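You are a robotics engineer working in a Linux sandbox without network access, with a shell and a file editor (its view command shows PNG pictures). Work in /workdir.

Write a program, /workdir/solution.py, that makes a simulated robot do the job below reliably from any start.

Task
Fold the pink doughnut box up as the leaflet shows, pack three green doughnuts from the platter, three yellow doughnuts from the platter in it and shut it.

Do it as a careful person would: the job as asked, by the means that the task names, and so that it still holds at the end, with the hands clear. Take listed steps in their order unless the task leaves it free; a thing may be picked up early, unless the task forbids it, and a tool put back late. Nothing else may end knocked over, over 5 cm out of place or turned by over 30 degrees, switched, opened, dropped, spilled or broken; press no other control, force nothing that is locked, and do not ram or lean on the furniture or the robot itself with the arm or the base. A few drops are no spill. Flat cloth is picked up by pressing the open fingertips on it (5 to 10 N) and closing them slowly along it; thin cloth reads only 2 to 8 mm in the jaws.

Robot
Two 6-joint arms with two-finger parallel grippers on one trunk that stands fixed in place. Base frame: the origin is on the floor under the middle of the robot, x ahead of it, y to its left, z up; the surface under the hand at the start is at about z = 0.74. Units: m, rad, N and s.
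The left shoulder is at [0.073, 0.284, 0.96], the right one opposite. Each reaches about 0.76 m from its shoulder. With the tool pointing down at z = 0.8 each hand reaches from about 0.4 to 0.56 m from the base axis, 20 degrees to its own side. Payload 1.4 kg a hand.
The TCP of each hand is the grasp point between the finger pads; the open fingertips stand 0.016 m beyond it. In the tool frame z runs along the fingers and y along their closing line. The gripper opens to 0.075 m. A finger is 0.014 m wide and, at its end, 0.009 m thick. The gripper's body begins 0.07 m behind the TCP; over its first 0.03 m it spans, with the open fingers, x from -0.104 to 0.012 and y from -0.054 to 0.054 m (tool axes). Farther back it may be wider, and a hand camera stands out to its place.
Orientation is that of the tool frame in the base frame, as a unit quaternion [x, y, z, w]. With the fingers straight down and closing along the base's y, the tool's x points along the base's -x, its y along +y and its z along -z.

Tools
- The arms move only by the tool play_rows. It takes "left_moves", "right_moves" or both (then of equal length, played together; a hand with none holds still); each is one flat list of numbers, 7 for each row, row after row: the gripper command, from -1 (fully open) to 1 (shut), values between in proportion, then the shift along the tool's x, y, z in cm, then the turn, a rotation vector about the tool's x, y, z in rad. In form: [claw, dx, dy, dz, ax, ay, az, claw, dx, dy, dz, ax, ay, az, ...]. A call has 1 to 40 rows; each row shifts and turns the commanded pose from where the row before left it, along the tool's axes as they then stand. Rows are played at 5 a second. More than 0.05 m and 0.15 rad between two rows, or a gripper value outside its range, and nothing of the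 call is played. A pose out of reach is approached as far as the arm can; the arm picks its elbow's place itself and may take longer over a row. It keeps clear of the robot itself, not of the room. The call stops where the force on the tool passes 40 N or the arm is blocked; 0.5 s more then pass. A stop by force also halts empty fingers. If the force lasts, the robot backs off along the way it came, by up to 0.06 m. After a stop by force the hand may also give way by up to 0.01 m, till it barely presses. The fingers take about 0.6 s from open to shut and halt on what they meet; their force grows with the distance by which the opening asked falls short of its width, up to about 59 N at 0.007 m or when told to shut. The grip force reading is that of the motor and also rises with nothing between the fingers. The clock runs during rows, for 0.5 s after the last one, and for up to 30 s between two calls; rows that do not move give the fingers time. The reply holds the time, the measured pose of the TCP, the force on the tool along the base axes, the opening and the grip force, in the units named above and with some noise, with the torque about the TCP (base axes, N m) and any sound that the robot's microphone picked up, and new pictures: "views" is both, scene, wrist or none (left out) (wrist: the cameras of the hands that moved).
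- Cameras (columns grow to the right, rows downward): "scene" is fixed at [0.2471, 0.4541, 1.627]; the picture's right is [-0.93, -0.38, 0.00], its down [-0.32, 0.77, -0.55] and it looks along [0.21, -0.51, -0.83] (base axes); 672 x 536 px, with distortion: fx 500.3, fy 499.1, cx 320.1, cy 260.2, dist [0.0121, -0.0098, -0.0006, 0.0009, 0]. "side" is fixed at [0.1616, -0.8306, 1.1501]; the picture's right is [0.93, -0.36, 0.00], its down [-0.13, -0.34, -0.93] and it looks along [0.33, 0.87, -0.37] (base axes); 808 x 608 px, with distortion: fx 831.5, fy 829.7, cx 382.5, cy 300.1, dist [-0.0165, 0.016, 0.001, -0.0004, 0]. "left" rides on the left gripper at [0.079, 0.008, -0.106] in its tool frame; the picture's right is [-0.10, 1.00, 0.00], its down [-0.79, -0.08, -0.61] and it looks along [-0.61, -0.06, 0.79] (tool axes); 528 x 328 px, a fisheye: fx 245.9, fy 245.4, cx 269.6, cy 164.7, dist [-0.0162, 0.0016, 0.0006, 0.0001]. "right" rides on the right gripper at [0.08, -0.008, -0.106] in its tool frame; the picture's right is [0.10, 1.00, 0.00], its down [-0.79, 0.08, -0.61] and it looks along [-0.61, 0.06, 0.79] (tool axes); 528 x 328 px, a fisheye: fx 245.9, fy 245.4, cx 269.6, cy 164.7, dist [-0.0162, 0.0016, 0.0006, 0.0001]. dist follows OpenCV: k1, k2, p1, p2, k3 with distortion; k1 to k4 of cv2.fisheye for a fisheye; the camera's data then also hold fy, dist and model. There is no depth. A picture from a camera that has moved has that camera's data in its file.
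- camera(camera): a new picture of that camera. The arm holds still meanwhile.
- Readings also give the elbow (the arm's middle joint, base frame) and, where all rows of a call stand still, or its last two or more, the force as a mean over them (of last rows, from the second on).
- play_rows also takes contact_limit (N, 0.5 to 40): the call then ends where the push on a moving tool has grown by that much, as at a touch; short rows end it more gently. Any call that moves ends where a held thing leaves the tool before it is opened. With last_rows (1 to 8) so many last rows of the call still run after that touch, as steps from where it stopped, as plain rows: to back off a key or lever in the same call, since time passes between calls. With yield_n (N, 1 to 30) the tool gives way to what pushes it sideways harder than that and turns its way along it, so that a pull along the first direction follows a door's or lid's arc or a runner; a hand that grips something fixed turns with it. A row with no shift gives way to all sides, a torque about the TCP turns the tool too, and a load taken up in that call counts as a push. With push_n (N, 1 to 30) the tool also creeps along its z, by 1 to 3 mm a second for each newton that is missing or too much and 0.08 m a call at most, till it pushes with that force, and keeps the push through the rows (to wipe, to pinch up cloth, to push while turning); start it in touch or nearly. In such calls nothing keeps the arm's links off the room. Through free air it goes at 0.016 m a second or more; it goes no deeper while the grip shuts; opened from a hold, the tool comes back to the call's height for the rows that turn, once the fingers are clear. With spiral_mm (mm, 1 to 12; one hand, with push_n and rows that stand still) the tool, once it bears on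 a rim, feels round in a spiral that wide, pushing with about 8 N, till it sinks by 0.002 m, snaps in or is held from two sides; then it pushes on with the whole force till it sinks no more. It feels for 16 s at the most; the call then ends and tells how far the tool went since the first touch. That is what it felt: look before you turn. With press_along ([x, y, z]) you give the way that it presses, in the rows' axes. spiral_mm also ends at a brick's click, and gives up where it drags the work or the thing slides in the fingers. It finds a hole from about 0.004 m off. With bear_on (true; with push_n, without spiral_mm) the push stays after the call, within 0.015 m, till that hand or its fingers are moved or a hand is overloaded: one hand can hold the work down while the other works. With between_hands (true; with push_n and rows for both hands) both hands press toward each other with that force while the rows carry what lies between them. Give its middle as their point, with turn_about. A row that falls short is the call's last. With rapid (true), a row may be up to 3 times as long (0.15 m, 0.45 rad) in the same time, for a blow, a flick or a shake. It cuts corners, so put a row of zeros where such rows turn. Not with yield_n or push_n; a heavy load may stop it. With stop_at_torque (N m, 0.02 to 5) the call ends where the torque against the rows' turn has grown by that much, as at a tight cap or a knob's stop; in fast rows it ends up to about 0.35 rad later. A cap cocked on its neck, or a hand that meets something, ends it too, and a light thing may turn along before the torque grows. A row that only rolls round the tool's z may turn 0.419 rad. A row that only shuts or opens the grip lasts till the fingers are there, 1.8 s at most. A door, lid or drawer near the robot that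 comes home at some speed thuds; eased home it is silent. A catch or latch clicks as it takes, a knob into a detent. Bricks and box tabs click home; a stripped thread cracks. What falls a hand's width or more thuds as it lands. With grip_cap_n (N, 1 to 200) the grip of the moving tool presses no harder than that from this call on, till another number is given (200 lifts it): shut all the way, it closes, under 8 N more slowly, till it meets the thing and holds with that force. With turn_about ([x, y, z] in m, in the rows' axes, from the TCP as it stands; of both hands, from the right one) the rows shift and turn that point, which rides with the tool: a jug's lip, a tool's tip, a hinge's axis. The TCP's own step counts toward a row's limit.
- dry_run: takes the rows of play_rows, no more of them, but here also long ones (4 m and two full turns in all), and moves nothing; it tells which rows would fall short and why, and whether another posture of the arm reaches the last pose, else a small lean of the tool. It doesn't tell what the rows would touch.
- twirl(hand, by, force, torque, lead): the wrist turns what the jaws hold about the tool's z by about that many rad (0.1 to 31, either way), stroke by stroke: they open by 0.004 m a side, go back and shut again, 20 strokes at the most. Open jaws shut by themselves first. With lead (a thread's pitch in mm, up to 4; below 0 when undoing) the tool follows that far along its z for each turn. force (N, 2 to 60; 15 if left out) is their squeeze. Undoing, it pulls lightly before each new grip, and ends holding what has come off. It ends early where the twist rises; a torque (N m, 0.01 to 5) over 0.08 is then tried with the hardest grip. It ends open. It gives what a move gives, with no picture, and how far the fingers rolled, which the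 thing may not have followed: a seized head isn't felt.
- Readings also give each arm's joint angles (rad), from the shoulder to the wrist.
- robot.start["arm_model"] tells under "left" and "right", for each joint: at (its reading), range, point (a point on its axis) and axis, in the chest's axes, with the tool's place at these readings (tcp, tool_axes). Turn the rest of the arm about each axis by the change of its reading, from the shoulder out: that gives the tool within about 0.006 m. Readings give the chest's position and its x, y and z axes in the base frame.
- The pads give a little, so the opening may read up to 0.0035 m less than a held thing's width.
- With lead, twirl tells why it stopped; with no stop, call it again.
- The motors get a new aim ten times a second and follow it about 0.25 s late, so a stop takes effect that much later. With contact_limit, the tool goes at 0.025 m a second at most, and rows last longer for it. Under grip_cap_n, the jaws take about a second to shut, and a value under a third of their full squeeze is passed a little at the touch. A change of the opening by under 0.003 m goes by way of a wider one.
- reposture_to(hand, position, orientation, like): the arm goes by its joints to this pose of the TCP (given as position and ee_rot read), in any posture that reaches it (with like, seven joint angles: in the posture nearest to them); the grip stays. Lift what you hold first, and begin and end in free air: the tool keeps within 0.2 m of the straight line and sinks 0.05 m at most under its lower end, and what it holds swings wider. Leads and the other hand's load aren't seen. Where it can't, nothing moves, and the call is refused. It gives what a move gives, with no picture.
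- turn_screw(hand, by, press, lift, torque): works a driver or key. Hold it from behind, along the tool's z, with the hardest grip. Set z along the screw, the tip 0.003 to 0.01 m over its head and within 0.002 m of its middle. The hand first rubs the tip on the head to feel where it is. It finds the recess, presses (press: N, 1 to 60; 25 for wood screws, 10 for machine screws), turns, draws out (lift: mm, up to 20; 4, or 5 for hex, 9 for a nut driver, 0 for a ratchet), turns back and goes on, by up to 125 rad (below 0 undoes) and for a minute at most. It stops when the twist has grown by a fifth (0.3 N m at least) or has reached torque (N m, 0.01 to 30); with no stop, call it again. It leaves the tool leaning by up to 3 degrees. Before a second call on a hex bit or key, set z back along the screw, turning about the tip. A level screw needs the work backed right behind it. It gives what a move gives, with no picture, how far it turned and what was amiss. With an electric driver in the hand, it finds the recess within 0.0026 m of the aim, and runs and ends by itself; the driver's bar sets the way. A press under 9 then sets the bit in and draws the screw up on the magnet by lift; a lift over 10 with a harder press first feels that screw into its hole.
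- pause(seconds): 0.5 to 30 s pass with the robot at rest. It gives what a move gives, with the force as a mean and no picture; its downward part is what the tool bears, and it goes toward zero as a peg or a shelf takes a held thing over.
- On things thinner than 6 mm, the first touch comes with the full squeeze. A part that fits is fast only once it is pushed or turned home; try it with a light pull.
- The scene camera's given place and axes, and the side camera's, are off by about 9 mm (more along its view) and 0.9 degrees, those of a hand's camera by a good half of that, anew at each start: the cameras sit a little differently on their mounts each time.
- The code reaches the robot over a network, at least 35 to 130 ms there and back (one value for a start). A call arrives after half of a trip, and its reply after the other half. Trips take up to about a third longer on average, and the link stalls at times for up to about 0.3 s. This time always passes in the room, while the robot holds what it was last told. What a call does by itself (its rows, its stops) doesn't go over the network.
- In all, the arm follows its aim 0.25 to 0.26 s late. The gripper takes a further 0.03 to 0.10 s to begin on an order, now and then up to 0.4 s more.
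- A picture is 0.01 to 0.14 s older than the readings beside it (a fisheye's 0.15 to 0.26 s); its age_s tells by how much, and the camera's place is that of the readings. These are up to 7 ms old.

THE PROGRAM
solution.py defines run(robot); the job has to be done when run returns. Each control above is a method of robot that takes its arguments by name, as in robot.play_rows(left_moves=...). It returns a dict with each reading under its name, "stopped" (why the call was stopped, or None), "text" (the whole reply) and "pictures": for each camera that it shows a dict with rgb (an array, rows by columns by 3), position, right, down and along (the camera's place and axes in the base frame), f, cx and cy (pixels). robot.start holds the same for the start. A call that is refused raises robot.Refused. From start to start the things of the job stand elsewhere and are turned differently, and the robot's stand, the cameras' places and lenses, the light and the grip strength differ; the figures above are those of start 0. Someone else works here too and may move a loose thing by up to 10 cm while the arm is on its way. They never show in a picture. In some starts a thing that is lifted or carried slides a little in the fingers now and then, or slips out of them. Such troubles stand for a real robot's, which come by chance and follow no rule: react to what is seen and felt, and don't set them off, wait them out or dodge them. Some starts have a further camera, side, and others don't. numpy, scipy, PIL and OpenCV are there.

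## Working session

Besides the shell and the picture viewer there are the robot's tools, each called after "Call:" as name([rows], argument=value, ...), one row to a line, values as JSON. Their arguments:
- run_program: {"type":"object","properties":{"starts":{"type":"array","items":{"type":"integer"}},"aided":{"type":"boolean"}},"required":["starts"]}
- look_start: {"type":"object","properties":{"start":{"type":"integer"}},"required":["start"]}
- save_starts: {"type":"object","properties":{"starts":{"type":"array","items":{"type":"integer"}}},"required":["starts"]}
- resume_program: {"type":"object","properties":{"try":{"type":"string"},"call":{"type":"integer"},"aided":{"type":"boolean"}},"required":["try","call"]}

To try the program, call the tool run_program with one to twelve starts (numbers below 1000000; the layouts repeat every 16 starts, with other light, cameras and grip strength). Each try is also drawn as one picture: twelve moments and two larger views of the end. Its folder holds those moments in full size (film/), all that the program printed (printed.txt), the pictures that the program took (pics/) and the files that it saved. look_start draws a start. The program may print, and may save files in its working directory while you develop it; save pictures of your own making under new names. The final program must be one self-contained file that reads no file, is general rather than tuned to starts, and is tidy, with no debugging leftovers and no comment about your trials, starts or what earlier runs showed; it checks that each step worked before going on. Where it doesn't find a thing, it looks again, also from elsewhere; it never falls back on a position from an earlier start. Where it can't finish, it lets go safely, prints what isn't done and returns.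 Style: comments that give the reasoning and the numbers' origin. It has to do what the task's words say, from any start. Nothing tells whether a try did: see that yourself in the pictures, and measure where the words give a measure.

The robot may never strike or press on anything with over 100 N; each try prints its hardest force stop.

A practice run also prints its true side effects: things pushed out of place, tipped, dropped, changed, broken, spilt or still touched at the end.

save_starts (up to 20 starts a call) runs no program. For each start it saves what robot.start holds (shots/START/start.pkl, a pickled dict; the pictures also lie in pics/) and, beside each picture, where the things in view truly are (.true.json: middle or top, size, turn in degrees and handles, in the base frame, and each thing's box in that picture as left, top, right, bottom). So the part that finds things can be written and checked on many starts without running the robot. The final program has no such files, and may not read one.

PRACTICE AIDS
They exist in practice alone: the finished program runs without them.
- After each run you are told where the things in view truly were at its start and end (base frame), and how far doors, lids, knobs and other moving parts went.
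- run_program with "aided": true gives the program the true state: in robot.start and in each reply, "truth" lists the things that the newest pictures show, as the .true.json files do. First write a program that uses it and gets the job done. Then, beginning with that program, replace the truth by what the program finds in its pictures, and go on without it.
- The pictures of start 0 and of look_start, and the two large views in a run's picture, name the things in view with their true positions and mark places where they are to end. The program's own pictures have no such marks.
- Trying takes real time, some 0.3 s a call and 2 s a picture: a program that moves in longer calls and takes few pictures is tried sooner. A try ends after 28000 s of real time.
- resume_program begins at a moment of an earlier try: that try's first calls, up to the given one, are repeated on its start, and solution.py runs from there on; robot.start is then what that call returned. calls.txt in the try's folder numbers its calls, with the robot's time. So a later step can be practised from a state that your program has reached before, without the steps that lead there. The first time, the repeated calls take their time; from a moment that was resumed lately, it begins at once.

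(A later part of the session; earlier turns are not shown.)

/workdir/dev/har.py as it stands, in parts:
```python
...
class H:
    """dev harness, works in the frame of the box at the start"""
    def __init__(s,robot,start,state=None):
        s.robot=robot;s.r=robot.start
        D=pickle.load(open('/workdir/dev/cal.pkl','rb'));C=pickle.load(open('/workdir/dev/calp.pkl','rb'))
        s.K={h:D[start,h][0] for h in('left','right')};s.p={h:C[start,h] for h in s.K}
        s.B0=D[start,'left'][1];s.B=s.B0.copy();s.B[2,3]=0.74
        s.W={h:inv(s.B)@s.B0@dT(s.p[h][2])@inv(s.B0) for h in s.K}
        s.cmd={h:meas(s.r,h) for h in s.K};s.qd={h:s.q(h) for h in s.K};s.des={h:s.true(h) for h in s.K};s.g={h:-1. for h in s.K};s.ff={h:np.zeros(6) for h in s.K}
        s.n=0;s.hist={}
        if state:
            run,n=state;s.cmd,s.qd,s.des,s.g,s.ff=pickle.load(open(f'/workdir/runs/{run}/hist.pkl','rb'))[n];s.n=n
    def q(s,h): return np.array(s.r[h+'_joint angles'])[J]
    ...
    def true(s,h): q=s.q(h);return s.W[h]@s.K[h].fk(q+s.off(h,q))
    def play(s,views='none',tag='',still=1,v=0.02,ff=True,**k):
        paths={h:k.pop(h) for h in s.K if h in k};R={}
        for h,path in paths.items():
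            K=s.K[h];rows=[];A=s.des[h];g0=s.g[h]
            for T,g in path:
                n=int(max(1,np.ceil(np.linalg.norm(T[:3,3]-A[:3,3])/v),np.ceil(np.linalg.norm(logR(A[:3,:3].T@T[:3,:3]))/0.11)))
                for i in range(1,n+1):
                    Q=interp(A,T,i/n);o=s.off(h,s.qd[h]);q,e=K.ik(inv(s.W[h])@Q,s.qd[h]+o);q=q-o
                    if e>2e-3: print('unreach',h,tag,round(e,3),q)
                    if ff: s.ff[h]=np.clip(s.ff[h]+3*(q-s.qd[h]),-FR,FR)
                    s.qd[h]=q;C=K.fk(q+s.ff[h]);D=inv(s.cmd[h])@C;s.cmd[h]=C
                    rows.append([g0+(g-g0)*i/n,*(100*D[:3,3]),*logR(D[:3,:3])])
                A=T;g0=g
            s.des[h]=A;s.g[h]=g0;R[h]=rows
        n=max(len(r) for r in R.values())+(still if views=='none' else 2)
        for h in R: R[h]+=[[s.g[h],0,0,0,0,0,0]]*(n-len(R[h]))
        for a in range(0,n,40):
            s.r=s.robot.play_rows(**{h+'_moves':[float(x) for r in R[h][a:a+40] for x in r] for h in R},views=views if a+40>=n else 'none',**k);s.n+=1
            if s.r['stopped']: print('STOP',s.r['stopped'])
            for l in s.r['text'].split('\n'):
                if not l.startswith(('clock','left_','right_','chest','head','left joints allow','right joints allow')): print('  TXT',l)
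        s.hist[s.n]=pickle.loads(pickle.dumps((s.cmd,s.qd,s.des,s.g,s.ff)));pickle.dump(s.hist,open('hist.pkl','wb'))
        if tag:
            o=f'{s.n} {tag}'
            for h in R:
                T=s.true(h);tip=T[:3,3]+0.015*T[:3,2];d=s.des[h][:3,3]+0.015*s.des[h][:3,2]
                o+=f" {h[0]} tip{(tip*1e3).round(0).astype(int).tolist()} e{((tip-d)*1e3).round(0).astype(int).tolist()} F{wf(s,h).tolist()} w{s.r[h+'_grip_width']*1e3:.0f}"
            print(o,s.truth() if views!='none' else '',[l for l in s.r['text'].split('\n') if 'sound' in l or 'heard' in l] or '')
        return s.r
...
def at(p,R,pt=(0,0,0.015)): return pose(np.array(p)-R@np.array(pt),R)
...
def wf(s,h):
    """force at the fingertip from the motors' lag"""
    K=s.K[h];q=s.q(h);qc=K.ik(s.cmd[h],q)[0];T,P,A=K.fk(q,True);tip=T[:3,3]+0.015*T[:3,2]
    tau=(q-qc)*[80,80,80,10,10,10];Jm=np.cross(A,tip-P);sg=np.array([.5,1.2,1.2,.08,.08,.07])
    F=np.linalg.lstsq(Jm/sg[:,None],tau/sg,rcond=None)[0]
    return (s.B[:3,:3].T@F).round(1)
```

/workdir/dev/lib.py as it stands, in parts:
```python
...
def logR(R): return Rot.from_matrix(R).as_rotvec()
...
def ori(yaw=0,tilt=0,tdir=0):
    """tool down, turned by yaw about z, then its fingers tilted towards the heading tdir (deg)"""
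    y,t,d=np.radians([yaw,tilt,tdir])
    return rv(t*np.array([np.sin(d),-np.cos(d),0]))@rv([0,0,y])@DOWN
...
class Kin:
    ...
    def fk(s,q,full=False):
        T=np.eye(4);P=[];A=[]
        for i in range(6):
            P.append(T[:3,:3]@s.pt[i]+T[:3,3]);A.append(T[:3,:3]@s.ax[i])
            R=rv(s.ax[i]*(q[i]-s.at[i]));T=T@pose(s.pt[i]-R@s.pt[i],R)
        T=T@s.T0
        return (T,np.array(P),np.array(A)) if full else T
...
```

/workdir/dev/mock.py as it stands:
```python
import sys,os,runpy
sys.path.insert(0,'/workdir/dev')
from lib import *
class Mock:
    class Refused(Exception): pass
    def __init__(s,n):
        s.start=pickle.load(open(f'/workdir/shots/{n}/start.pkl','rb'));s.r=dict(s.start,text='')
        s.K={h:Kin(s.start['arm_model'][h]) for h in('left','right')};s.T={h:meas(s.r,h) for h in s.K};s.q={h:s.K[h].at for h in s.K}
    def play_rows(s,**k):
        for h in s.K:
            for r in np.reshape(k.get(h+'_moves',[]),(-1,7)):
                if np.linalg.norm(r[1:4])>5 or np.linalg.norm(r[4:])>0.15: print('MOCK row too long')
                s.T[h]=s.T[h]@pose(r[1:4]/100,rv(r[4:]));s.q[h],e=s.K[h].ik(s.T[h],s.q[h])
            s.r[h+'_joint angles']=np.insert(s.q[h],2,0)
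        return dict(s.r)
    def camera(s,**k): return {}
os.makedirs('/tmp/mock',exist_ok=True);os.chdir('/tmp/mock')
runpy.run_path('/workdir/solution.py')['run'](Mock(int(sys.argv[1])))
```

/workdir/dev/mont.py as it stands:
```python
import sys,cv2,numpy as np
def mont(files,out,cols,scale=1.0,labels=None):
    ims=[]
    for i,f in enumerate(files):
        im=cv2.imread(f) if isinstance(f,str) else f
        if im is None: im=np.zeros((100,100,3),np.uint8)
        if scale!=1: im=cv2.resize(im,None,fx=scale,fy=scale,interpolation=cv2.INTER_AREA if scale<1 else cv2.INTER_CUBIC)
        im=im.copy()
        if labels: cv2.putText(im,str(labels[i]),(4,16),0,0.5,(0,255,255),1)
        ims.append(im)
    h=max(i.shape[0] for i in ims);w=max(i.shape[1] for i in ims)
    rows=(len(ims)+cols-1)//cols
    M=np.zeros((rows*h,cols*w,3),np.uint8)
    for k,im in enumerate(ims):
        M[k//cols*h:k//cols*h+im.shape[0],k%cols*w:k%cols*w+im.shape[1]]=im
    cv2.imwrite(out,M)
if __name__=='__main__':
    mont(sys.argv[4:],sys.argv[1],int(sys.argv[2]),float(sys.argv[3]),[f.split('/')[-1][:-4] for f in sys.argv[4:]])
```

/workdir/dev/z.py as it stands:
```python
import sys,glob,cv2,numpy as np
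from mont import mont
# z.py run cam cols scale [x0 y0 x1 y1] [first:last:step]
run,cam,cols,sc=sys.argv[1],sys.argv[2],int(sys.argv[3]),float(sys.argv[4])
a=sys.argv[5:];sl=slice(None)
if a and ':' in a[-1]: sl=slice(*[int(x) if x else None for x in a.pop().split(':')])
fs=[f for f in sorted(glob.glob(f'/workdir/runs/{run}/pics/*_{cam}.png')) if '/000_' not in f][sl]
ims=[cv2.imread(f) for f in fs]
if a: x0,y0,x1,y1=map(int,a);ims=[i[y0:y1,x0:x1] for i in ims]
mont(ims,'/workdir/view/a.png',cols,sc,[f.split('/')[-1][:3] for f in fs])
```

Call:
run_program(starts=[0], aided=true)

```text
start 0: the program ran to its end; ended at 23 s after 9 calls; force stops 0; side effects: box is still touched; picture: runs/011_start0/film.png
truly, at the start (base frame, m): pink doughnut box middle [0.498, 0.026, 0.741], turned -1.0 degrees; green doughnut middle [0.426, -0.252, 0.755], turned 73.0 degrees; pink doughnut box inside top [0.498, 0.027, 0.743], turned -1.0 degrees; green doughnut middle [0.478, -0.349, 0.755], turned -74.0 degrees; green doughnut middle [0.576, -0.296, 0.755], turned -3.0 degrees; yellow doughnut middle [0.553, -0.371, 0.755], turned 68.0 degrees; yellow doughnut middle [0.501, -0.274, 0.755], turned -145.0 degrees; yellow doughnut middle [0.404, -0.326, 0.755], turned 144.0 degrees; pink doughnut box left front ear middle [0.363, -0.08, 0.741], turned to -0.0 degrees (shut 90.0, open 0.0); pink doughnut box left side middle [0.364, 0.027, 0.741], turned to 0.0 degrees (shut 90.0, open 0.0); pink doughnut box left back ear middle [0.365, 0.133, 0.741], turned to 0.0 degrees (shut 90.0, open 0.0); pink doughnut box front wall middle [0.497, -0.081, 0.741], turned to -0.0 degrees (shut 90.0, open 0.0); pink doughnut box wall top middle [0.496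, -0.108, 0.741], turned to -0.0 degrees (shut 90.0, open 0.0); pink doughnut box inner wall middle [0.496, -0.136, 0.741], turned to -0.0 degrees (shut 90.0, open 0.0); platter middle [0.49, -0.311, 0.746], turned -107.0 degrees; pink doughnut box back wall middle [0.499, 0.132, 0.741], turned to -0.0 degrees (shut 90.0, open 0.0)
truly, at the end (base frame, m): pink doughnut box middle [0.502, 0.029, 0.741], turned -1.0 degrees; green doughnut middle [0.426, -0.252, 0.755], turned 73.0 degrees; pink doughnut box inside top [0.502, 0.031, 0.743], turned -1.0 degrees; green doughnut middle [0.478, -0.349, 0.755], turned -74.0 degrees; green doughnut middle [0.576, -0.296, 0.755], turned -3.0 degrees; yellow doughnut middle [0.553, -0.371, 0.755], turned 68.0 degrees; yellow doughnut middle [0.501, -0.274, 0.755], turned -145.0 degrees; yellow doughnut middle [0.404, -0.326, 0.755], turned 144.0 degrees; pink doughnut box left side middle [0.368, 0.03, 0.742], turned to 0.1 degrees (shut 90.0, open 0.0); pink doughnut box lid flap middle [0.505, 0.333, 0.742], turned to -0.1 degrees (shut 90.0, open 0.0); pink doughnut box left front ear middle [0.368, -0.077, 0.742], turned to 0.0 degrees (shut 90.0, open 0.0); pink doughnut box front wall middle [0.501, -0.077, 0.742], turned to 0.0 degrees (shut 90.0, open 0.0); pink doughnut box wall top middle [0.501, -0.105, 0.742], turned to -0.0 degrees (shut 90.0, open 0.0); pink doughnut box left back ear middle [0.37, 0.136, 0.742], turned to 0.0 degrees (shut 90.0, open 0.0); pink doughnut box back wall middle [0.503, 0.135, 0.741], turned to 0.0 degrees (shut 90.0, open 0.0); pink doughnut box left lid wing middle [0.381, 0.241, 0.742], turned to 0.0 degrees (shut 90.0, open 0.0)
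truly, parts that move: pink doughnut box left front ear turns from 90 (shut) to 0 (open) degrees: -0 at the start, -0 to -0 on the way, 0 at the end; pink doughnut box left side turns from 90 (shut) to 0 (open) degrees: 0 at the start, 0 to 0.1 on the way, 0.1 at the end; pink doughnut box left back ear turns from 90 (shut) to 0 (open) degrees: 0 at the start, 0 to 0 on the way, 0 at the end; pink doughnut box front wall turns from 90 (shut) to 0 (open) degrees: -0 at the start, -0 to -0 on the way, 0 at the end; pink doughnut box wall top turns from 90 (shut) to 0 (open) degrees: -0 at the start, -0 to -0 on the way, -0 at the end; pink doughnut box inner wall turns from 90 (shut) to 0 (open) degrees: -0 at the start, -0 to -0 on the way, -0 at the end; pink doughnut box back wall turns from 90 (shut) to 0 (open) degrees: -0 at the start, -0 to -0 on the way, 0 at the end; pink doughnut box lid flap turns from 90 (shut) to 0 (open) degrees: 0 at the start, -0.1 to 0 on the way, -0.1 at the end
1 pre l tip[-72, 341, 100] e[-2, 1, 0] F[-0.3, 0.2, -0.2] w0 r tip[-71, -18, 100] e[-1, 2, 0] F[-0.4, -0.5, 1.3] w0  
2 press l tip[-72, 341, 9] e[-2, 1, -1] F[-0.2, 0.6, 0.5] w0 r tip[-70, -15, 5] e[0, 5, 20] F[-3.3, -3.4, 12.0] w0  
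3 down l tip[-71, 339, 8] e[-1, 4, 12] F[-0.6, 3.6, 5.1] w0  
4 in l tip[-71, 338, 7] e[-1, 16, 11] F[-0.8, 5.9, 6.2] w0  box[4, 3, 1] y-1 t0 
5 in l tip[-69, 330, 7] e[1, 18, 11] F[-0.6, 6.3, 6.1] w0  box[4, 3, 1] y-1 t0 
6 in l tip[-67, 323, 8] e[3, 21, 12] F[-0.8, 6.9, 5.9] w0  box[4, 3, 1] y-1 t0 
7 in l tip[-67, 322, 7] e[3, 30, 11] F[-1.2, 9.2, 8.2] w0  box[4, 3, 1] y-1 t0 
8 up l tip[-74, 289, 18] e[-4, -1, -2] F[-0.4, 0.1, -1.4] w0  box[4, 3, 1] y-1 t0 
9 back l tip[-70, 351, 21] e[0, 1, 1] F[-0.0, -0.2, 0.3] w0  box[4, 3, 1] y-1 t0
```

```bash
cd /workdir/dev; python3 z.py 011_start0 left 3 4 205 85 345 185 0:6; cp ../view/a.png ../view/b.png; python3 -c "
import cv2,numpy as np
a=cv2.imread('../view/b.png');b=cv2.imread('../runs/011_start0/film/07_15s.png')
import glob;f=sorted(glob.glob('../runs/011_start0/film/*'));b=cv2.imread(f[7]);print(b.shape)
cv2.imwrite('../view/b.png',b)"
```

```text
(400, 640, 3)[ WARN:0@0.056] global loadsave.cpp:275 findDecoder imread_('../runs/011_start0/film/07_15s.png'): can't open/read file: check file path/integrity
```

View /workdir/view/a.png

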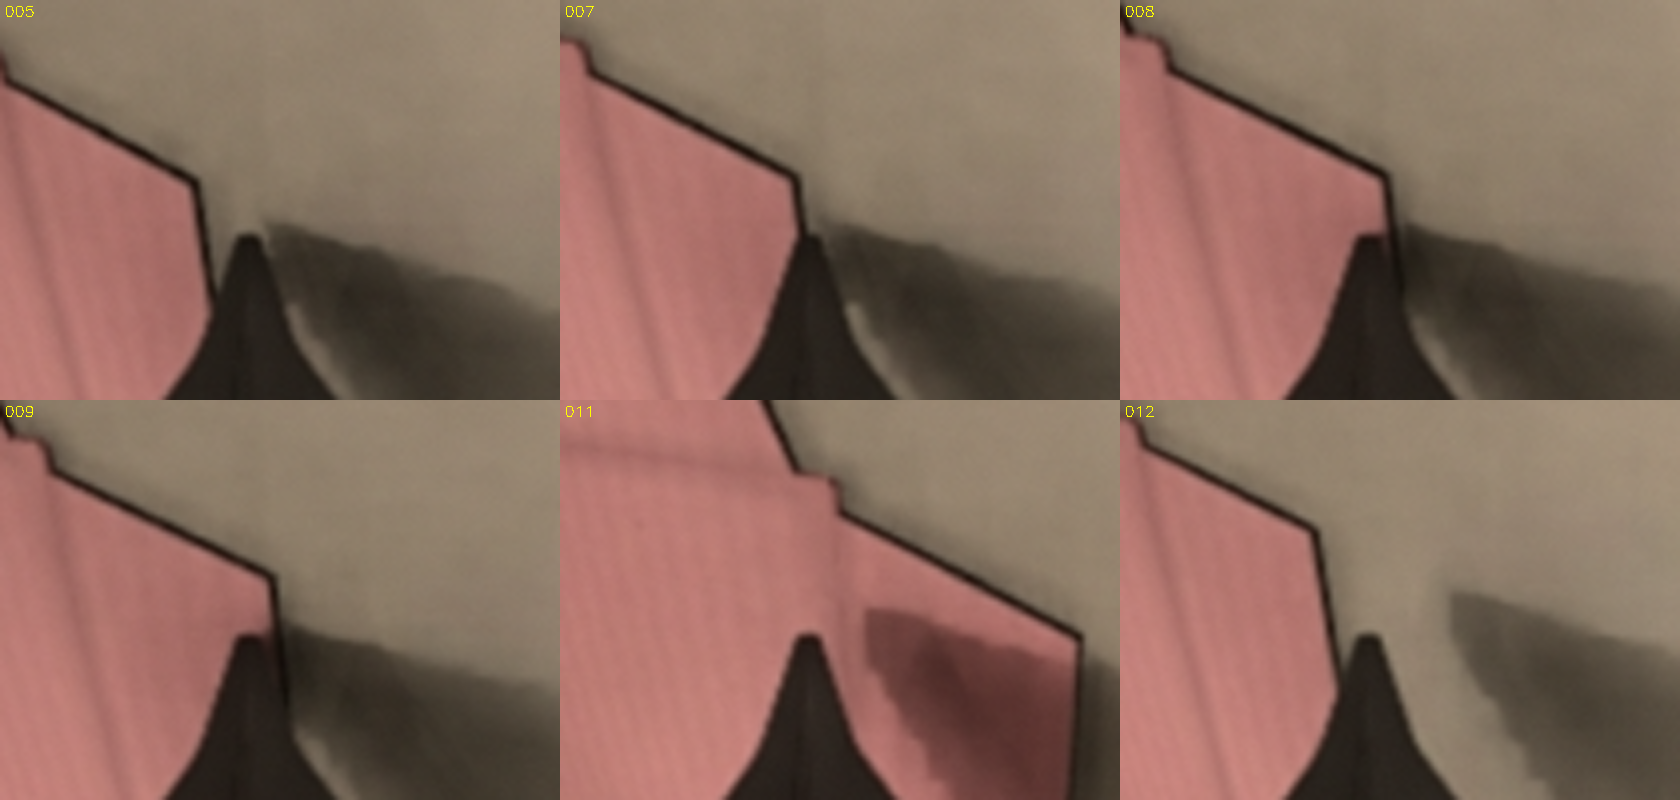

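View /workdir/view/b.png

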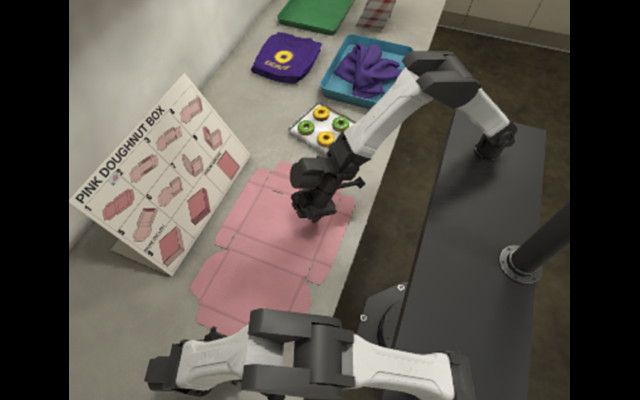

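```bash
cd /workdir; python3 - <<'E'
s=open('dev/har.py').read()
s=s.replace("            for T,g in path:\n","            F0=s.F.get(h,np.zeros(3))\n            for T,g,*F in path:\n                F=np.array(F[0] if F else [0,0,0.])\n")
s=s.replace("n=int(max(1,np.ceil(np.linalg.norm(T","n=int(max(1,np.ceil(np.linalg.norm(F-F0)/1.5),np.ceil(np.linalg.norm(T")
s=s.replace("s.qd[h]=q;C=K.fk(q+s.ff[h]);","C,P,Ax=K.fk(q,True);tau=np.cross(Ax,C[:3,3]+0.015*C[:3,2]-P)@(s.B[:3,:3]@(F0+(F-F0)*i/n))\n                    s.qd[h]=q;C=K.fk(q+s.ff[h]+tau/[80,80,80,10,10,10]);")
s=s.replace("A=T;g0=g","A=T;g0=g;F0=F;s.F[h]=F")
s=s.replace("s.n=0;s.hist={}","s.n=0;s.hist={};s.F={}").replace("s.cmd,s.qd,s.des,s.g,s.ff","s.cmd,s.qd,s.des,s.g,s.ff,s.F")
s=s.replace("""F{wf(s,h).tolist()}""","""r{np.degrees(logR(T[:3,:3]@s.des[h][:3,:3].T)).round().astype(int).tolist()} F{wf(s,h).tolist()}""")
open('dev/har.py','w').write(s)
E
cat > solution.py <<'E'
import sys,os; sys.path.insert(0,'/workdir/dev')
from har import *
def run(robot):
    s=H(robot,0)
    Rr=ori(50,25,50);Rl=ori(0,0,-90);X=-0.05;pt=(0,-0.009,0.016)
    L=lambda y,z,F:(at([X,y,z],Rl,pt),1,F)
    s.play(left=[(at([X,0.34,0.10],Rl),1)],right=[(at([-0.07,-0.02,0.10],Rr),1)],tag='pre')
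    s.play(right=[(at([-0.07,-0.02,0.005],Rr),1),(at([-0.07,-0.02,0.005],Rr),1,(0,0,-14))],left=[L(0.332,0.01,(0,0,0))],tag='press')
    s.play(left=[L(0.331,0,(0,0,-3))],tag='down',v=0.004)
    s.play(left=[L(0.3255,0,(0,-6,-3))],tag='in',v=0.002,views='wrist')
    for a in (0,8,16,30,50):
        c,n=np.cos(np.radians(a)),np.sin(np.radians(a));f=6 if a<20 else 2
        s.play(left=[L(0.283+0.0425*c,0.0425*n,(0,-f*c,-f*n+1))],tag=f'up{a}',v=0.002,views='wrist')
    s.play(left=[L(0.35,0.03,(0,0,0))],tag='back',v=0.01,views='both')
E
python3 dev/mock.py 0 | grep -E 'unreach|MOCK|Error'
```

```text
(no output)
```

Call:
run_program(starts=[0], aided=true)

```text
start 0: the program ran to its end; ended at 24 s after 10 calls; force stops 0; side effects: box is still touched; picture: runs/012_start0/film.png
truly, at the start (base frame, m): pink doughnut box middle [0.498, 0.026, 0.741], turned -1.0 degrees; green doughnut middle [0.426, -0.252, 0.755], turned 73.0 degrees; pink doughnut box inside top [0.498, 0.027, 0.743], turned -1.0 degrees; green doughnut middle [0.478, -0.349, 0.755], turned -74.0 degrees; green doughnut middle [0.576, -0.296, 0.755], turned -3.0 degrees; yellow doughnut middle [0.553, -0.371, 0.755], turned 68.0 degrees; yellow doughnut middle [0.501, -0.274, 0.755], turned -145.0 degrees; yellow doughnut middle [0.404, -0.326, 0.755], turned 144.0 degrees; pink doughnut box left front ear middle [0.363, -0.08, 0.741], turned to -0.0 degrees (shut 90.0, open 0.0); pink doughnut box left side middle [0.364, 0.027, 0.741], turned to 0.0 degrees (shut 90.0, open 0.0); pink doughnut box left back ear middle [0.365, 0.133, 0.741], turned to 0.0 degrees (shut 90.0, open 0.0); pink doughnut box front wall middle [0.497, -0.081, 0.741], turned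 to -0.0 degrees (shut 90.0, open 0.0); pink doughnut box wall top middle [0.496, -0.108, 0.741], turned to -0.0 degrees (shut 90.0, open 0.0); pink doughnut box inner wall middle [0.496, -0.136, 0.741], turned to -0.0 degrees (shut 90.0, open 0.0); platter middle [0.49, -0.311, 0.746], turned -107.0 degrees; pink doughnut box back wall middle [0.499, 0.132, 0.741], turned to -0.0 degrees (shut 90.0, open 0.0)
truly, at the end (base frame, m): pink doughnut box middle [0.498, 0.026, 0.741], turned -1.0 degrees; green doughnut middle [0.426, -0.252, 0.755], turned 73.0 degrees; pink doughnut box inside top [0.498, 0.027, 0.743], turned -1.0 degrees; green doughnut middle [0.478, -0.349, 0.755], turned -74.0 degrees; green doughnut middle [0.576, -0.296, 0.755], turned -3.0 degrees; yellow doughnut middle [0.553, -0.371, 0.755], turned 68.0 degrees; yellow doughnut middle [0.501, -0.274, 0.755], turned -145.0 degrees; yellow doughnut middle [0.404, -0.326, 0.755], turned 144.0 degrees; pink doughnut box left side middle [0.364, 0.027, 0.741], turned to 0.0 degrees (shut 90.0, open 0.0); pink doughnut box lid flap middle [0.501, 0.329, 0.742], turned to -0.1 degrees (shut 90.0, open 0.0); pink doughnut box left front ear middle [0.363, -0.08, 0.742], turned to 0.0 degrees (shut 90.0, open 0.0); pink doughnut box front wall middle [0.497, -0.081, 0.742], turned to 0.0 degrees (shut 90.0, open 0.0); pink doughnut box wall top middle [0.496, -0.109, 0.742], turned to -0.0 degrees (shut 90.0, open 0.0); pink doughnut box left back ear middle [0.366, 0.133, 0.742], turned to 0.0 degrees (shut 90.0, open 0.0); pink doughnut box inner wall middle [0.496, -0.136, 0.742], turned to -0.0 degrees (shut 90.0, open 0.0); pink doughnut box back wall middle [0.499, 0.132, 0.741], turned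 to 0.0 degrees (shut 90.0, open 0.0)
truly, parts that move: pink doughnut box left front ear turns from 90 (shut) to 0 (open) degrees: -0 at the start, -0 to -0 on the way, 0 at the end; pink doughnut box left side turns from 90 (shut) to 0 (open) degrees: 0 at the start, 0 to 0 on the way, 0 at the end; pink doughnut box left back ear turns from 90 (shut) to 0 (open) degrees: 0 at the start, 0 to 0 on the way, 0 at the end; pink doughnut box front wall turns from 90 (shut) to 0 (open) degrees: -0 at the start, -0 to -0 on the way, 0 at the end; pink doughnut box wall top turns from 90 (shut) to 0 (open) degrees: -0 at the start, -0 to -0 on the way, -0 at the end; pink doughnut box inner wall turns from 90 (shut) to 0 (open) degrees: -0 at the start, -0 to -0 on the way, -0 at the end; pink doughnut box back wall turns from 90 (shut) to 0 (open) degrees: -0 at the start, -0 to -0 on the way, 0 at the end; pink doughnut box lid flap turns from 90 (shut) to 0 (open) degrees: 0 at the start, -0.1 to 0 on the way, -0.1 at the end
1 pre l tip[-52, 340, 99] e[-2, 0, -1] r[0, 0, 0] F[0.3, -0.2, 0.3] w0 r tip[-71, -18, 100] e[-1, 2, 0] r[0, 0, 0] F[-0.5, -0.6, 1.4] w0  
2 press l tip[-52, 341, 9] e[-2, 0, -2] r[0, 0, 0] F[0.4, -0.2, 2.0] w0 r tip[-76, -21, 4] e[-6, -1, -1] r[-1, 1, 1] F[-0.9, -1.3, 17.6] w0  
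3 down l tip[-53, 340, 2] e[-3, 0, 1] r[0, 0, 0] F[0.4, 0.0, 5.9] w0  
4 in l tip[-52, 329, 2] e[-2, -5, 1] r[-1, 0, 0] F[0.4, 5.2, 4.8] w0  box[0, 0, 1] y-1 t0 
5 up0 l tip[-53, 329, 2] e[-3, -5, 1] r[-1, 0, 0] F[0.2, 5.1, 0.9] w0  box[0, 0, 1] y-1 t0 
6 up8 l tip[-54, 329, 5] e[-4, -5, -2] r[-1, 1, 0] F[-0.3, 4.9, -2.9] w0  box[0, 0, 1] y-1 t0 
7 up16 l tip[-53, 328, 9] e[-3, -5, -3] r[-1, 1, 0] F[-0.5, 4.6, -3.2] w0  box[0, 0, 1] y-1 t0 lid=1 
8 up30 l tip[-52, 329, 23] e[-2, 0, 1] r[0, 0, 0] F[-0.6, 1.8, -2.8] w0  box[0, 0, 1] y-1 t0 lid=3 
9 up50 l tip[-52, 327, 33] e[-2, 8, -1] r[2, 0, 0] F[-0.6, 2.6, -3.1] w0  box[0, 0, 1] y-1 t0 lid=4 
10 back l tip[-52, 361, 31] e[-2, 2, 0] r[1, 0, 0] F[0.2, 0.2, 0.7] w0  box[0, 0, 1] y-1 t0
```

```bash
cd /workdir; cat > solution.py <<'E'
import sys,os; sys.path.insert(0,'/workdir/dev')
from har import *
def run(robot):
    if robot.start['left_position'][1]>0: return tips(robot)
    s=H(robot,0)
    Rr=ori(40,30,30);Rl=ori(-90,0,-90);Y=0.05;pt=(0,0.0035,0.016)
    L=lambda x,z,F:(at([x,Y,z],Rl,pt),1,F)
    s.play(left=[L(-0.17,0.1,(0,0,0))],right=[(at([0.04,-0.06,0.10],Rr),1)],tag='pre')
    s.play(right=[(at([0.04,-0.06,0.005],Rr),1),(at([0.04,-0.06,0.005],Rr),1,(0,0,-14))],left=[L(-0.165,0.01,(0,0,0))],tag='press')
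    s.play(left=[L(-0.163,0,(0,0,-3))],tag='down',v=0.004)
    s.play(left=[L(-0.158,0,(6,0,-2))],tag='in',v=0.002)
    for a in (5,10,20,35,50,70,90):
        c,n=np.cos(np.radians(a)),np.sin(np.radians(a));f=6 if a<15 else 3 if a<30 else 0
        s.play(left=[L(-0.109-0.049*c,min(0.049*n,0.03),(f*c,0,-f*n+1))],tag=f'up{a}',v=0.002,views='wrist')
    s.play(left=[L(-0.165,0.03,(0,0,0))],tag='back',v=0.01,views='both')
def tips(robot):
    s=H(robot,3);log=[]
    s.play(left=[(at([0.03,0.05,0.12],ori(-30)),1)],right=[(at([-0.02,-0.45,0.22],ori(0)),1)])
    for t,d in[(0,0),(8,60),(16,60),(25,60),(35,60),(45,60),(8,-120),(20,-120),(35,-120),(10,-30),(25,-30),(10,150),(20,150)]:
        R=ori(-30,t,d)
        s.play(left=[(at([0.03,0.03,0.02],R),1)])
        r=s.play(left=[(at([0.03,0.03,0.002],R),1,(0,0,-2))],views='wrist',v=0.005);log.append((t,d,r,s.true('left'),wf(s,'left')))
        s.play(left=[(at([0.03,0.03,0.025],R),1)])
    pickle.dump(log,open('log.pkl','wb'))
E
for s in 0 3; do python3 dev/mock.py $s | grep -E 'unreach|MOCK|Error'; done
```

```text
(no output)
```

Call:
run_program(starts=[0,3], aided=true)

```text
start 0: the program ran to its end; ended at 27 s after 12 calls; force stops 0; side effects: box is still touched; picture: runs/013_start0/film.png
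truly, at the start (base frame, m): pink doughnut box middle [0.498, 0.026, 0.741], turned -1.0 degrees; green doughnut middle [0.426, -0.252, 0.755], turned 73.0 degrees; pink doughnut box inside top [0.498, 0.027, 0.743], turned -1.0 degrees; green doughnut middle [0.478, -0.349, 0.755], turned -74.0 degrees; green doughnut middle [0.576, -0.296, 0.755], turned -3.0 degrees; yellow doughnut middle [0.553, -0.371, 0.755], turned 68.0 degrees; yellow doughnut middle [0.501, -0.274, 0.755], turned -145.0 degrees; yellow doughnut middle [0.404, -0.326, 0.755], turned 144.0 degrees; pink doughnut box left front ear middle [0.363, -0.08, 0.741], turned to -0.0 degrees (shut 90.0, open 0.0); pink doughnut box left side middle [0.364, 0.027, 0.741], turned to 0.0 degrees (shut 90.0, open 0.0); pink doughnut box left back ear middle [0.365, 0.133, 0.741], turned to 0.0 degrees (shut 90.0, open 0.0); pink doughnut box front wall middle [0.497, -0.081, 0.741], turned to -0.0 degrees (shut 90.0, open 0.0); pink doughnut box wall top middle [0.496, -0.108, 0.741], turned to -0.0 degrees (shut 90.0, open 0.0); pink doughnut box inner wall middle [0.496, -0.136, 0.741], turned to -0.0 degrees (shut 90.0, open 0.0); platter middle [0.49, -0.311, 0.746], turned -107.0 degrees; pink doughnut box back wall middle [0.499, 0.132, 0.741], turned to -0.0 degrees (shut 90.0, open 0.0)
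truly, at the end (base frame, m): pink doughnut box middle [0.498, 0.026, 0.741], turned -1.0 degrees; green doughnut middle [0.426, -0.252, 0.755], turned 73.0 degrees; pink doughnut box inside top [0.498, 0.027, 0.743], turned -1.0 degrees; green doughnut middle [0.478, -0.349, 0.755], turned -74.0 degrees; green doughnut middle [0.576, -0.296, 0.755], turned -3.0 degrees; yellow doughnut middle [0.553, -0.371, 0.755], turned 68.0 degrees; yellow doughnut middle [0.501, -0.274, 0.755], turned -145.0 degrees; yellow doughnut middle [0.404, -0.326, 0.755], turned 144.0 degrees; pink doughnut box front wall middle [0.497, -0.081, 0.741], turned to 0.0 degrees (shut 90.0, open 0.0); pink doughnut box wall top middle [0.496, -0.108, 0.742], turned to -0.0 degrees (shut 90.0, open 0.0); pink doughnut box inner wall middle [0.496, -0.136, 0.742], turned to -0.0 degrees (shut 90.0, open 0.0); pink doughnut box right front ear middle [0.63, -0.083, 0.742], turned to 0.0 degrees (shut 90.0, open 0.0); pink doughnut box left back ear middle [0.365, 0.133, 0.742], turned to -0.0 degrees (shut 90.0, open 0.0); pink doughnut box left side middle [0.364, 0.027, 0.741], turned to 0.0 degrees (shut 90.0, open 0.0); pink doughnut box right side middle [0.631, 0.024, 0.741], turned to 0.0 degrees (shut 90.0, open 0.0); pink doughnut box left front ear middle [0.363, -0.08, 0.741], turned to 0.0 degrees (shut 90.0, open 0.0)
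truly, parts that move: pink doughnut box left front ear turns from 90 (shut) to 0 (open) degrees: -0 at the start, -0 to -0 on the way, 0 at the end; pink doughnut box left side turns from 90 (shut) to 0 (open) degrees: 0 at the start, 0 to 0 on the way, 0 at the end; pink doughnut box left back ear turns from 90 (shut) to 0 (open) degrees: 0 at the start, 0 to 0 on the way, -0 at the end; pink doughnut box front wall turns from 90 (shut) to 0 (open) degrees: -0 at the start, -0 to -0 on the way, 0 at the end; pink doughnut box wall top turns from 90 (shut) to 0 (open) degrees: -0 at the start, -0 to -0 on the way, -0 at the end; pink doughnut box inner wall turns from 90 (shut) to 0 (open) degrees: -0 at the start, -0 to -0 on the way, -0 at the end; pink doughnut box back wall turns from 90 (shut) to 0 (open) degrees: -0 at the start, -0 to -0 on the way, -0 at the end; pink doughnut box right front ear turns from 90 (shut) to 0 (open) degrees: -0 at the start, -0 to -0 on the way, 0 at the end
1 pre l tip[-175, 51, 100] e[-1, 1, -1] r[0, 0, 0] F[-0.4, -0.0, -0.7] w0 r tip[40, -60, 101] e[0, 0, 1] r[0, 0, 0] F[-0.9, -0.2, 1.3] w0  
  TXT right hand out of reach, approached as far as the arm can: row 9 (row 9: the arm would meet the other arm; short by 0.009 m and 0.017 rad)
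2 press l tip[-170, 52, 10] e[-2, 2, -1] r[0, 0, 0] F[-0.3, -0.6, 2.8] w0 r tip[37, -61, 4] e[-3, -1, -1] r[-1, 0, 0] F[-1.4, -0.5, 17.1] w0  
3 down l tip[-170, 51, 1] e[-3, 1, 0] r[0, 0, 0] F[-0.4, -0.7, 6.5] w0  
  TXT left hand out of reach, approached as far as the arm can: row 1 (row 1: the arm would meet the other arm; short by 0.008 m and 0.017 rad)
4 in l tip[-169, 52, 1] e[-8, 2, 0] r[0, 0, 0] F[-6.1, -1.0, 4.1] w0  
  TXT left hand out of reach, approached as far as the arm can: row 1 (row 1: the arm would meet the other arm; short by 0.007 m and 0.017 rad)
5 up5 l tip[-170, 51, 1] e[-8, 1, -4] r[0, 1, 0] F[-6.2, -0.1, -4.5] w0  box[0, 0, 1] y-1 t0 
6 up10 l tip[-170, 51, 1] e[-9, 1, -8] r[0, 1, 0] F[-5.9, -0.0, -6.0] w0  box[0, 0, 1] y-1 t0 
7 up20 l tip[-178, 55, 2] e[-20, 5, -15] r[1, 3, 0] F[-4.9, 0.4, -9.8] w0  box[0, 0, 1] y-1 t0 
8 up35 l tip[-197, 65, 9] e[-44, 15, -20] r[3, 9, 0] F[-6.7, 1.7, -13.0] w0  box[0, 0, 1] y-1 t0 
9 up50 l tip[-193, 67, 4] e[-49, 17, -27] r[4, 10, 0] F[-6.7, 1.4, -12.1] w0  box[0, 0, 1] y-1 t0 
10 up70 l tip[-187, 68, 4] e[-58, 18, -27] r[4, 11, 0] F[-7.4, 1.1, -11.7] w0  box[0, 0, 1] y-1 t0 
11 up90 l tip[-187, 68, 4] e[-75, 18, -27] r[4, 11, 0] F[-7.2, 0.0, -12.7] w0  box[0, 0, 1] y-1 t0 
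12 back l tip[-241, 68, 10] e[-72, 18, -21] r[3, 10, 0] F[-8.1, 0.8, -13.8] w0  box[0, 0, 1] y-1 t0

start 3: the program ran to its end; ended at 61 s after 40 calls; force stops 0; side effects: none; picture: runs/013_start3/film.png
truly, at the start (base frame, m): pink doughnut box middle [0.355, 0.124, 0.741], turned -8.0 degrees; green doughnut middle [0.46, -0.286, 0.755], turned -77.0 degrees; pink doughnut box inside top [0.356, 0.126, 0.743], turned -8.0 degrees; green doughnut middle [0.464, -0.13, 0.755], turned -1.0 degrees; green doughnut middle [0.384, -0.206, 0.755], turned -148.0 degrees; yellow doughnut middle [0.462, -0.208, 0.755], turned 141.0 degrees; yellow doughnut middle [0.382, -0.284, 0.755], turned -6.0 degrees; yellow doughnut middle [0.386, -0.128, 0.755], turned 70.0 degrees; platter middle [0.423, -0.207, 0.746], turned 179.0 degrees; pink doughnut box left front ear middle [0.209, 0.035, 0.741], turned to -0.0 degrees (shut 90.0, open 0.0); pink doughnut box front wall middle [0.341, 0.018, 0.741], turned to -0.0 degrees (shut 90.0, open 0.0); pink doughnut box wall top middle [0.338, -0.009, 0.741], turned to -0.0 degrees (shut 90.0, open 0.0); pink doughnut box inner wall middle [0.334, -0.036, 0.741], turned to -0.0 degrees (shut 90.0, open 0.0); pink doughnut box left side middle [0.223, 0.141, 0.741], turned to 0.0 degrees (shut 90.0, open 0.0); pink doughnut box right front ear middle [0.474, 0.0, 0.741], turned to -0.0 degrees (shut 90.0, open 0.0); pink doughnut box left back ear middle [0.237, 0.246, 0.741], turned to 0.0 degrees (shut 90.0, open 0.0)
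truly, at the end (base frame, m): pink doughnut box middle [0.355, 0.124, 0.741], turned -8.0 degrees; green doughnut middle [0.46, -0.286, 0.755], turned -77.0 degrees; pink doughnut box inside top [0.355, 0.126, 0.743], turned -8.0 degrees; green doughnut middle [0.464, -0.13, 0.755], turned -1.0 degrees; green doughnut middle [0.384, -0.206, 0.755], turned -148.0 degrees; yellow doughnut middle [0.462, -0.208, 0.755], turned 141.0 degrees; yellow doughnut middle [0.382, -0.284, 0.755], turned -6.0 degrees; yellow doughnut middle [0.386, -0.128, 0.755], turned 70.0 degrees; pink doughnut box back wall middle [0.369, 0.23, 0.742], turned to 0.0 degrees (shut 90.0, open 0.0); pink doughnut box right side middle [0.487, 0.107, 0.742], turned to 0.0 degrees (shut 90.0, open 0.0); pink doughnut box right back ear middle [0.501, 0.212, 0.742], turned to 0.0 degrees (shut 90.0, open 0.0); pink doughnut box front wall middle [0.341, 0.019, 0.742], turned to 0.0 degrees (shut 90.0, open 0.0); pink doughnut box wall top middle [0.337, -0.009, 0.742], turned to -0.0 degrees (shut 90.0, open 0.0); pink doughnut box right front ear middle [0.473, 0.0, 0.742], turned to 0.0 degrees (shut 90.0, open 0.0); pink doughnut box left side middle [0.222, 0.142, 0.742], turned to 0.0 degrees (shut 90.0, open 0.0); pink doughnut box lid middle [0.382, 0.33, 0.742], turned to -0.0 degrees (shut 90.0, open 0.0)
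truly, parts that move: pink doughnut box left front ear turns from 90 (shut) to 0 (open) degrees: -0 at the start, -0 to -0 on the way, -0 at the end; pink doughnut box front wall turns from 90 (shut) to 0 (open) degrees: -0 at the start, -0 to -0 on the way, 0 at the end; pink doughnut box wall top turns from 90 (shut) to 0 (open) degrees: -0 at the start, -0 to -0 on the way, -0 at the end; pink doughnut box inner wall turns from 90 (shut) to 0 (open) degrees: -0 at the start, -0 to -0 on the way, -0 at the end; pink doughnut box left side turns from 90 (shut) to 0 (open) degrees: 0 at the start, 0 to 0 on the way, 0 at the end; pink doughnut box right front ear turns from 90 (shut) to 0 (open) degrees: -0 at the start, -0 to -0 on the way, 0 at the end; pink doughnut box left back ear turns from 90 (shut) to 0 (open) degrees: 0 at the start, 0 to 0 on the way, 0 at the end; pink doughnut box back wall turns from 90 (shut) to 0 (open) degrees: -0 at the start, -0 to -0 on the way, 0 at the end
```

```bash
cd /workdir; ls; ls dev runs; wc -l dev/*.py
```

```text
dev
pics
runs
shots
solution.py
start0
view
dev:
__pycache__
cal.pkl
calp.pkl
cam.py
f2.txt
fing.py
fit0.py
fit1.py
fit2.py
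fit3.py
har.py
lib.py
mock.py
mont.py
z.py

runs:
002_start0
003_start0
004_start0
004_start3
004_start4
005_start0
005_start3
006_start3
007_start3
008_start3
009_start3
010_start3
011_start0
012_start0
013_start0
013_start3
   28 dev/cam.py
   38 dev/fing.py
   88 dev/fit0.py
   27 dev/fit1.py
   24 dev/fit2.py
   37 dev/fit3.py
   73 dev/har.py
   40 dev/lib.py
   18 dev/mock.py
   18 dev/mont.py
   10 dev/z.py
  401 total
```

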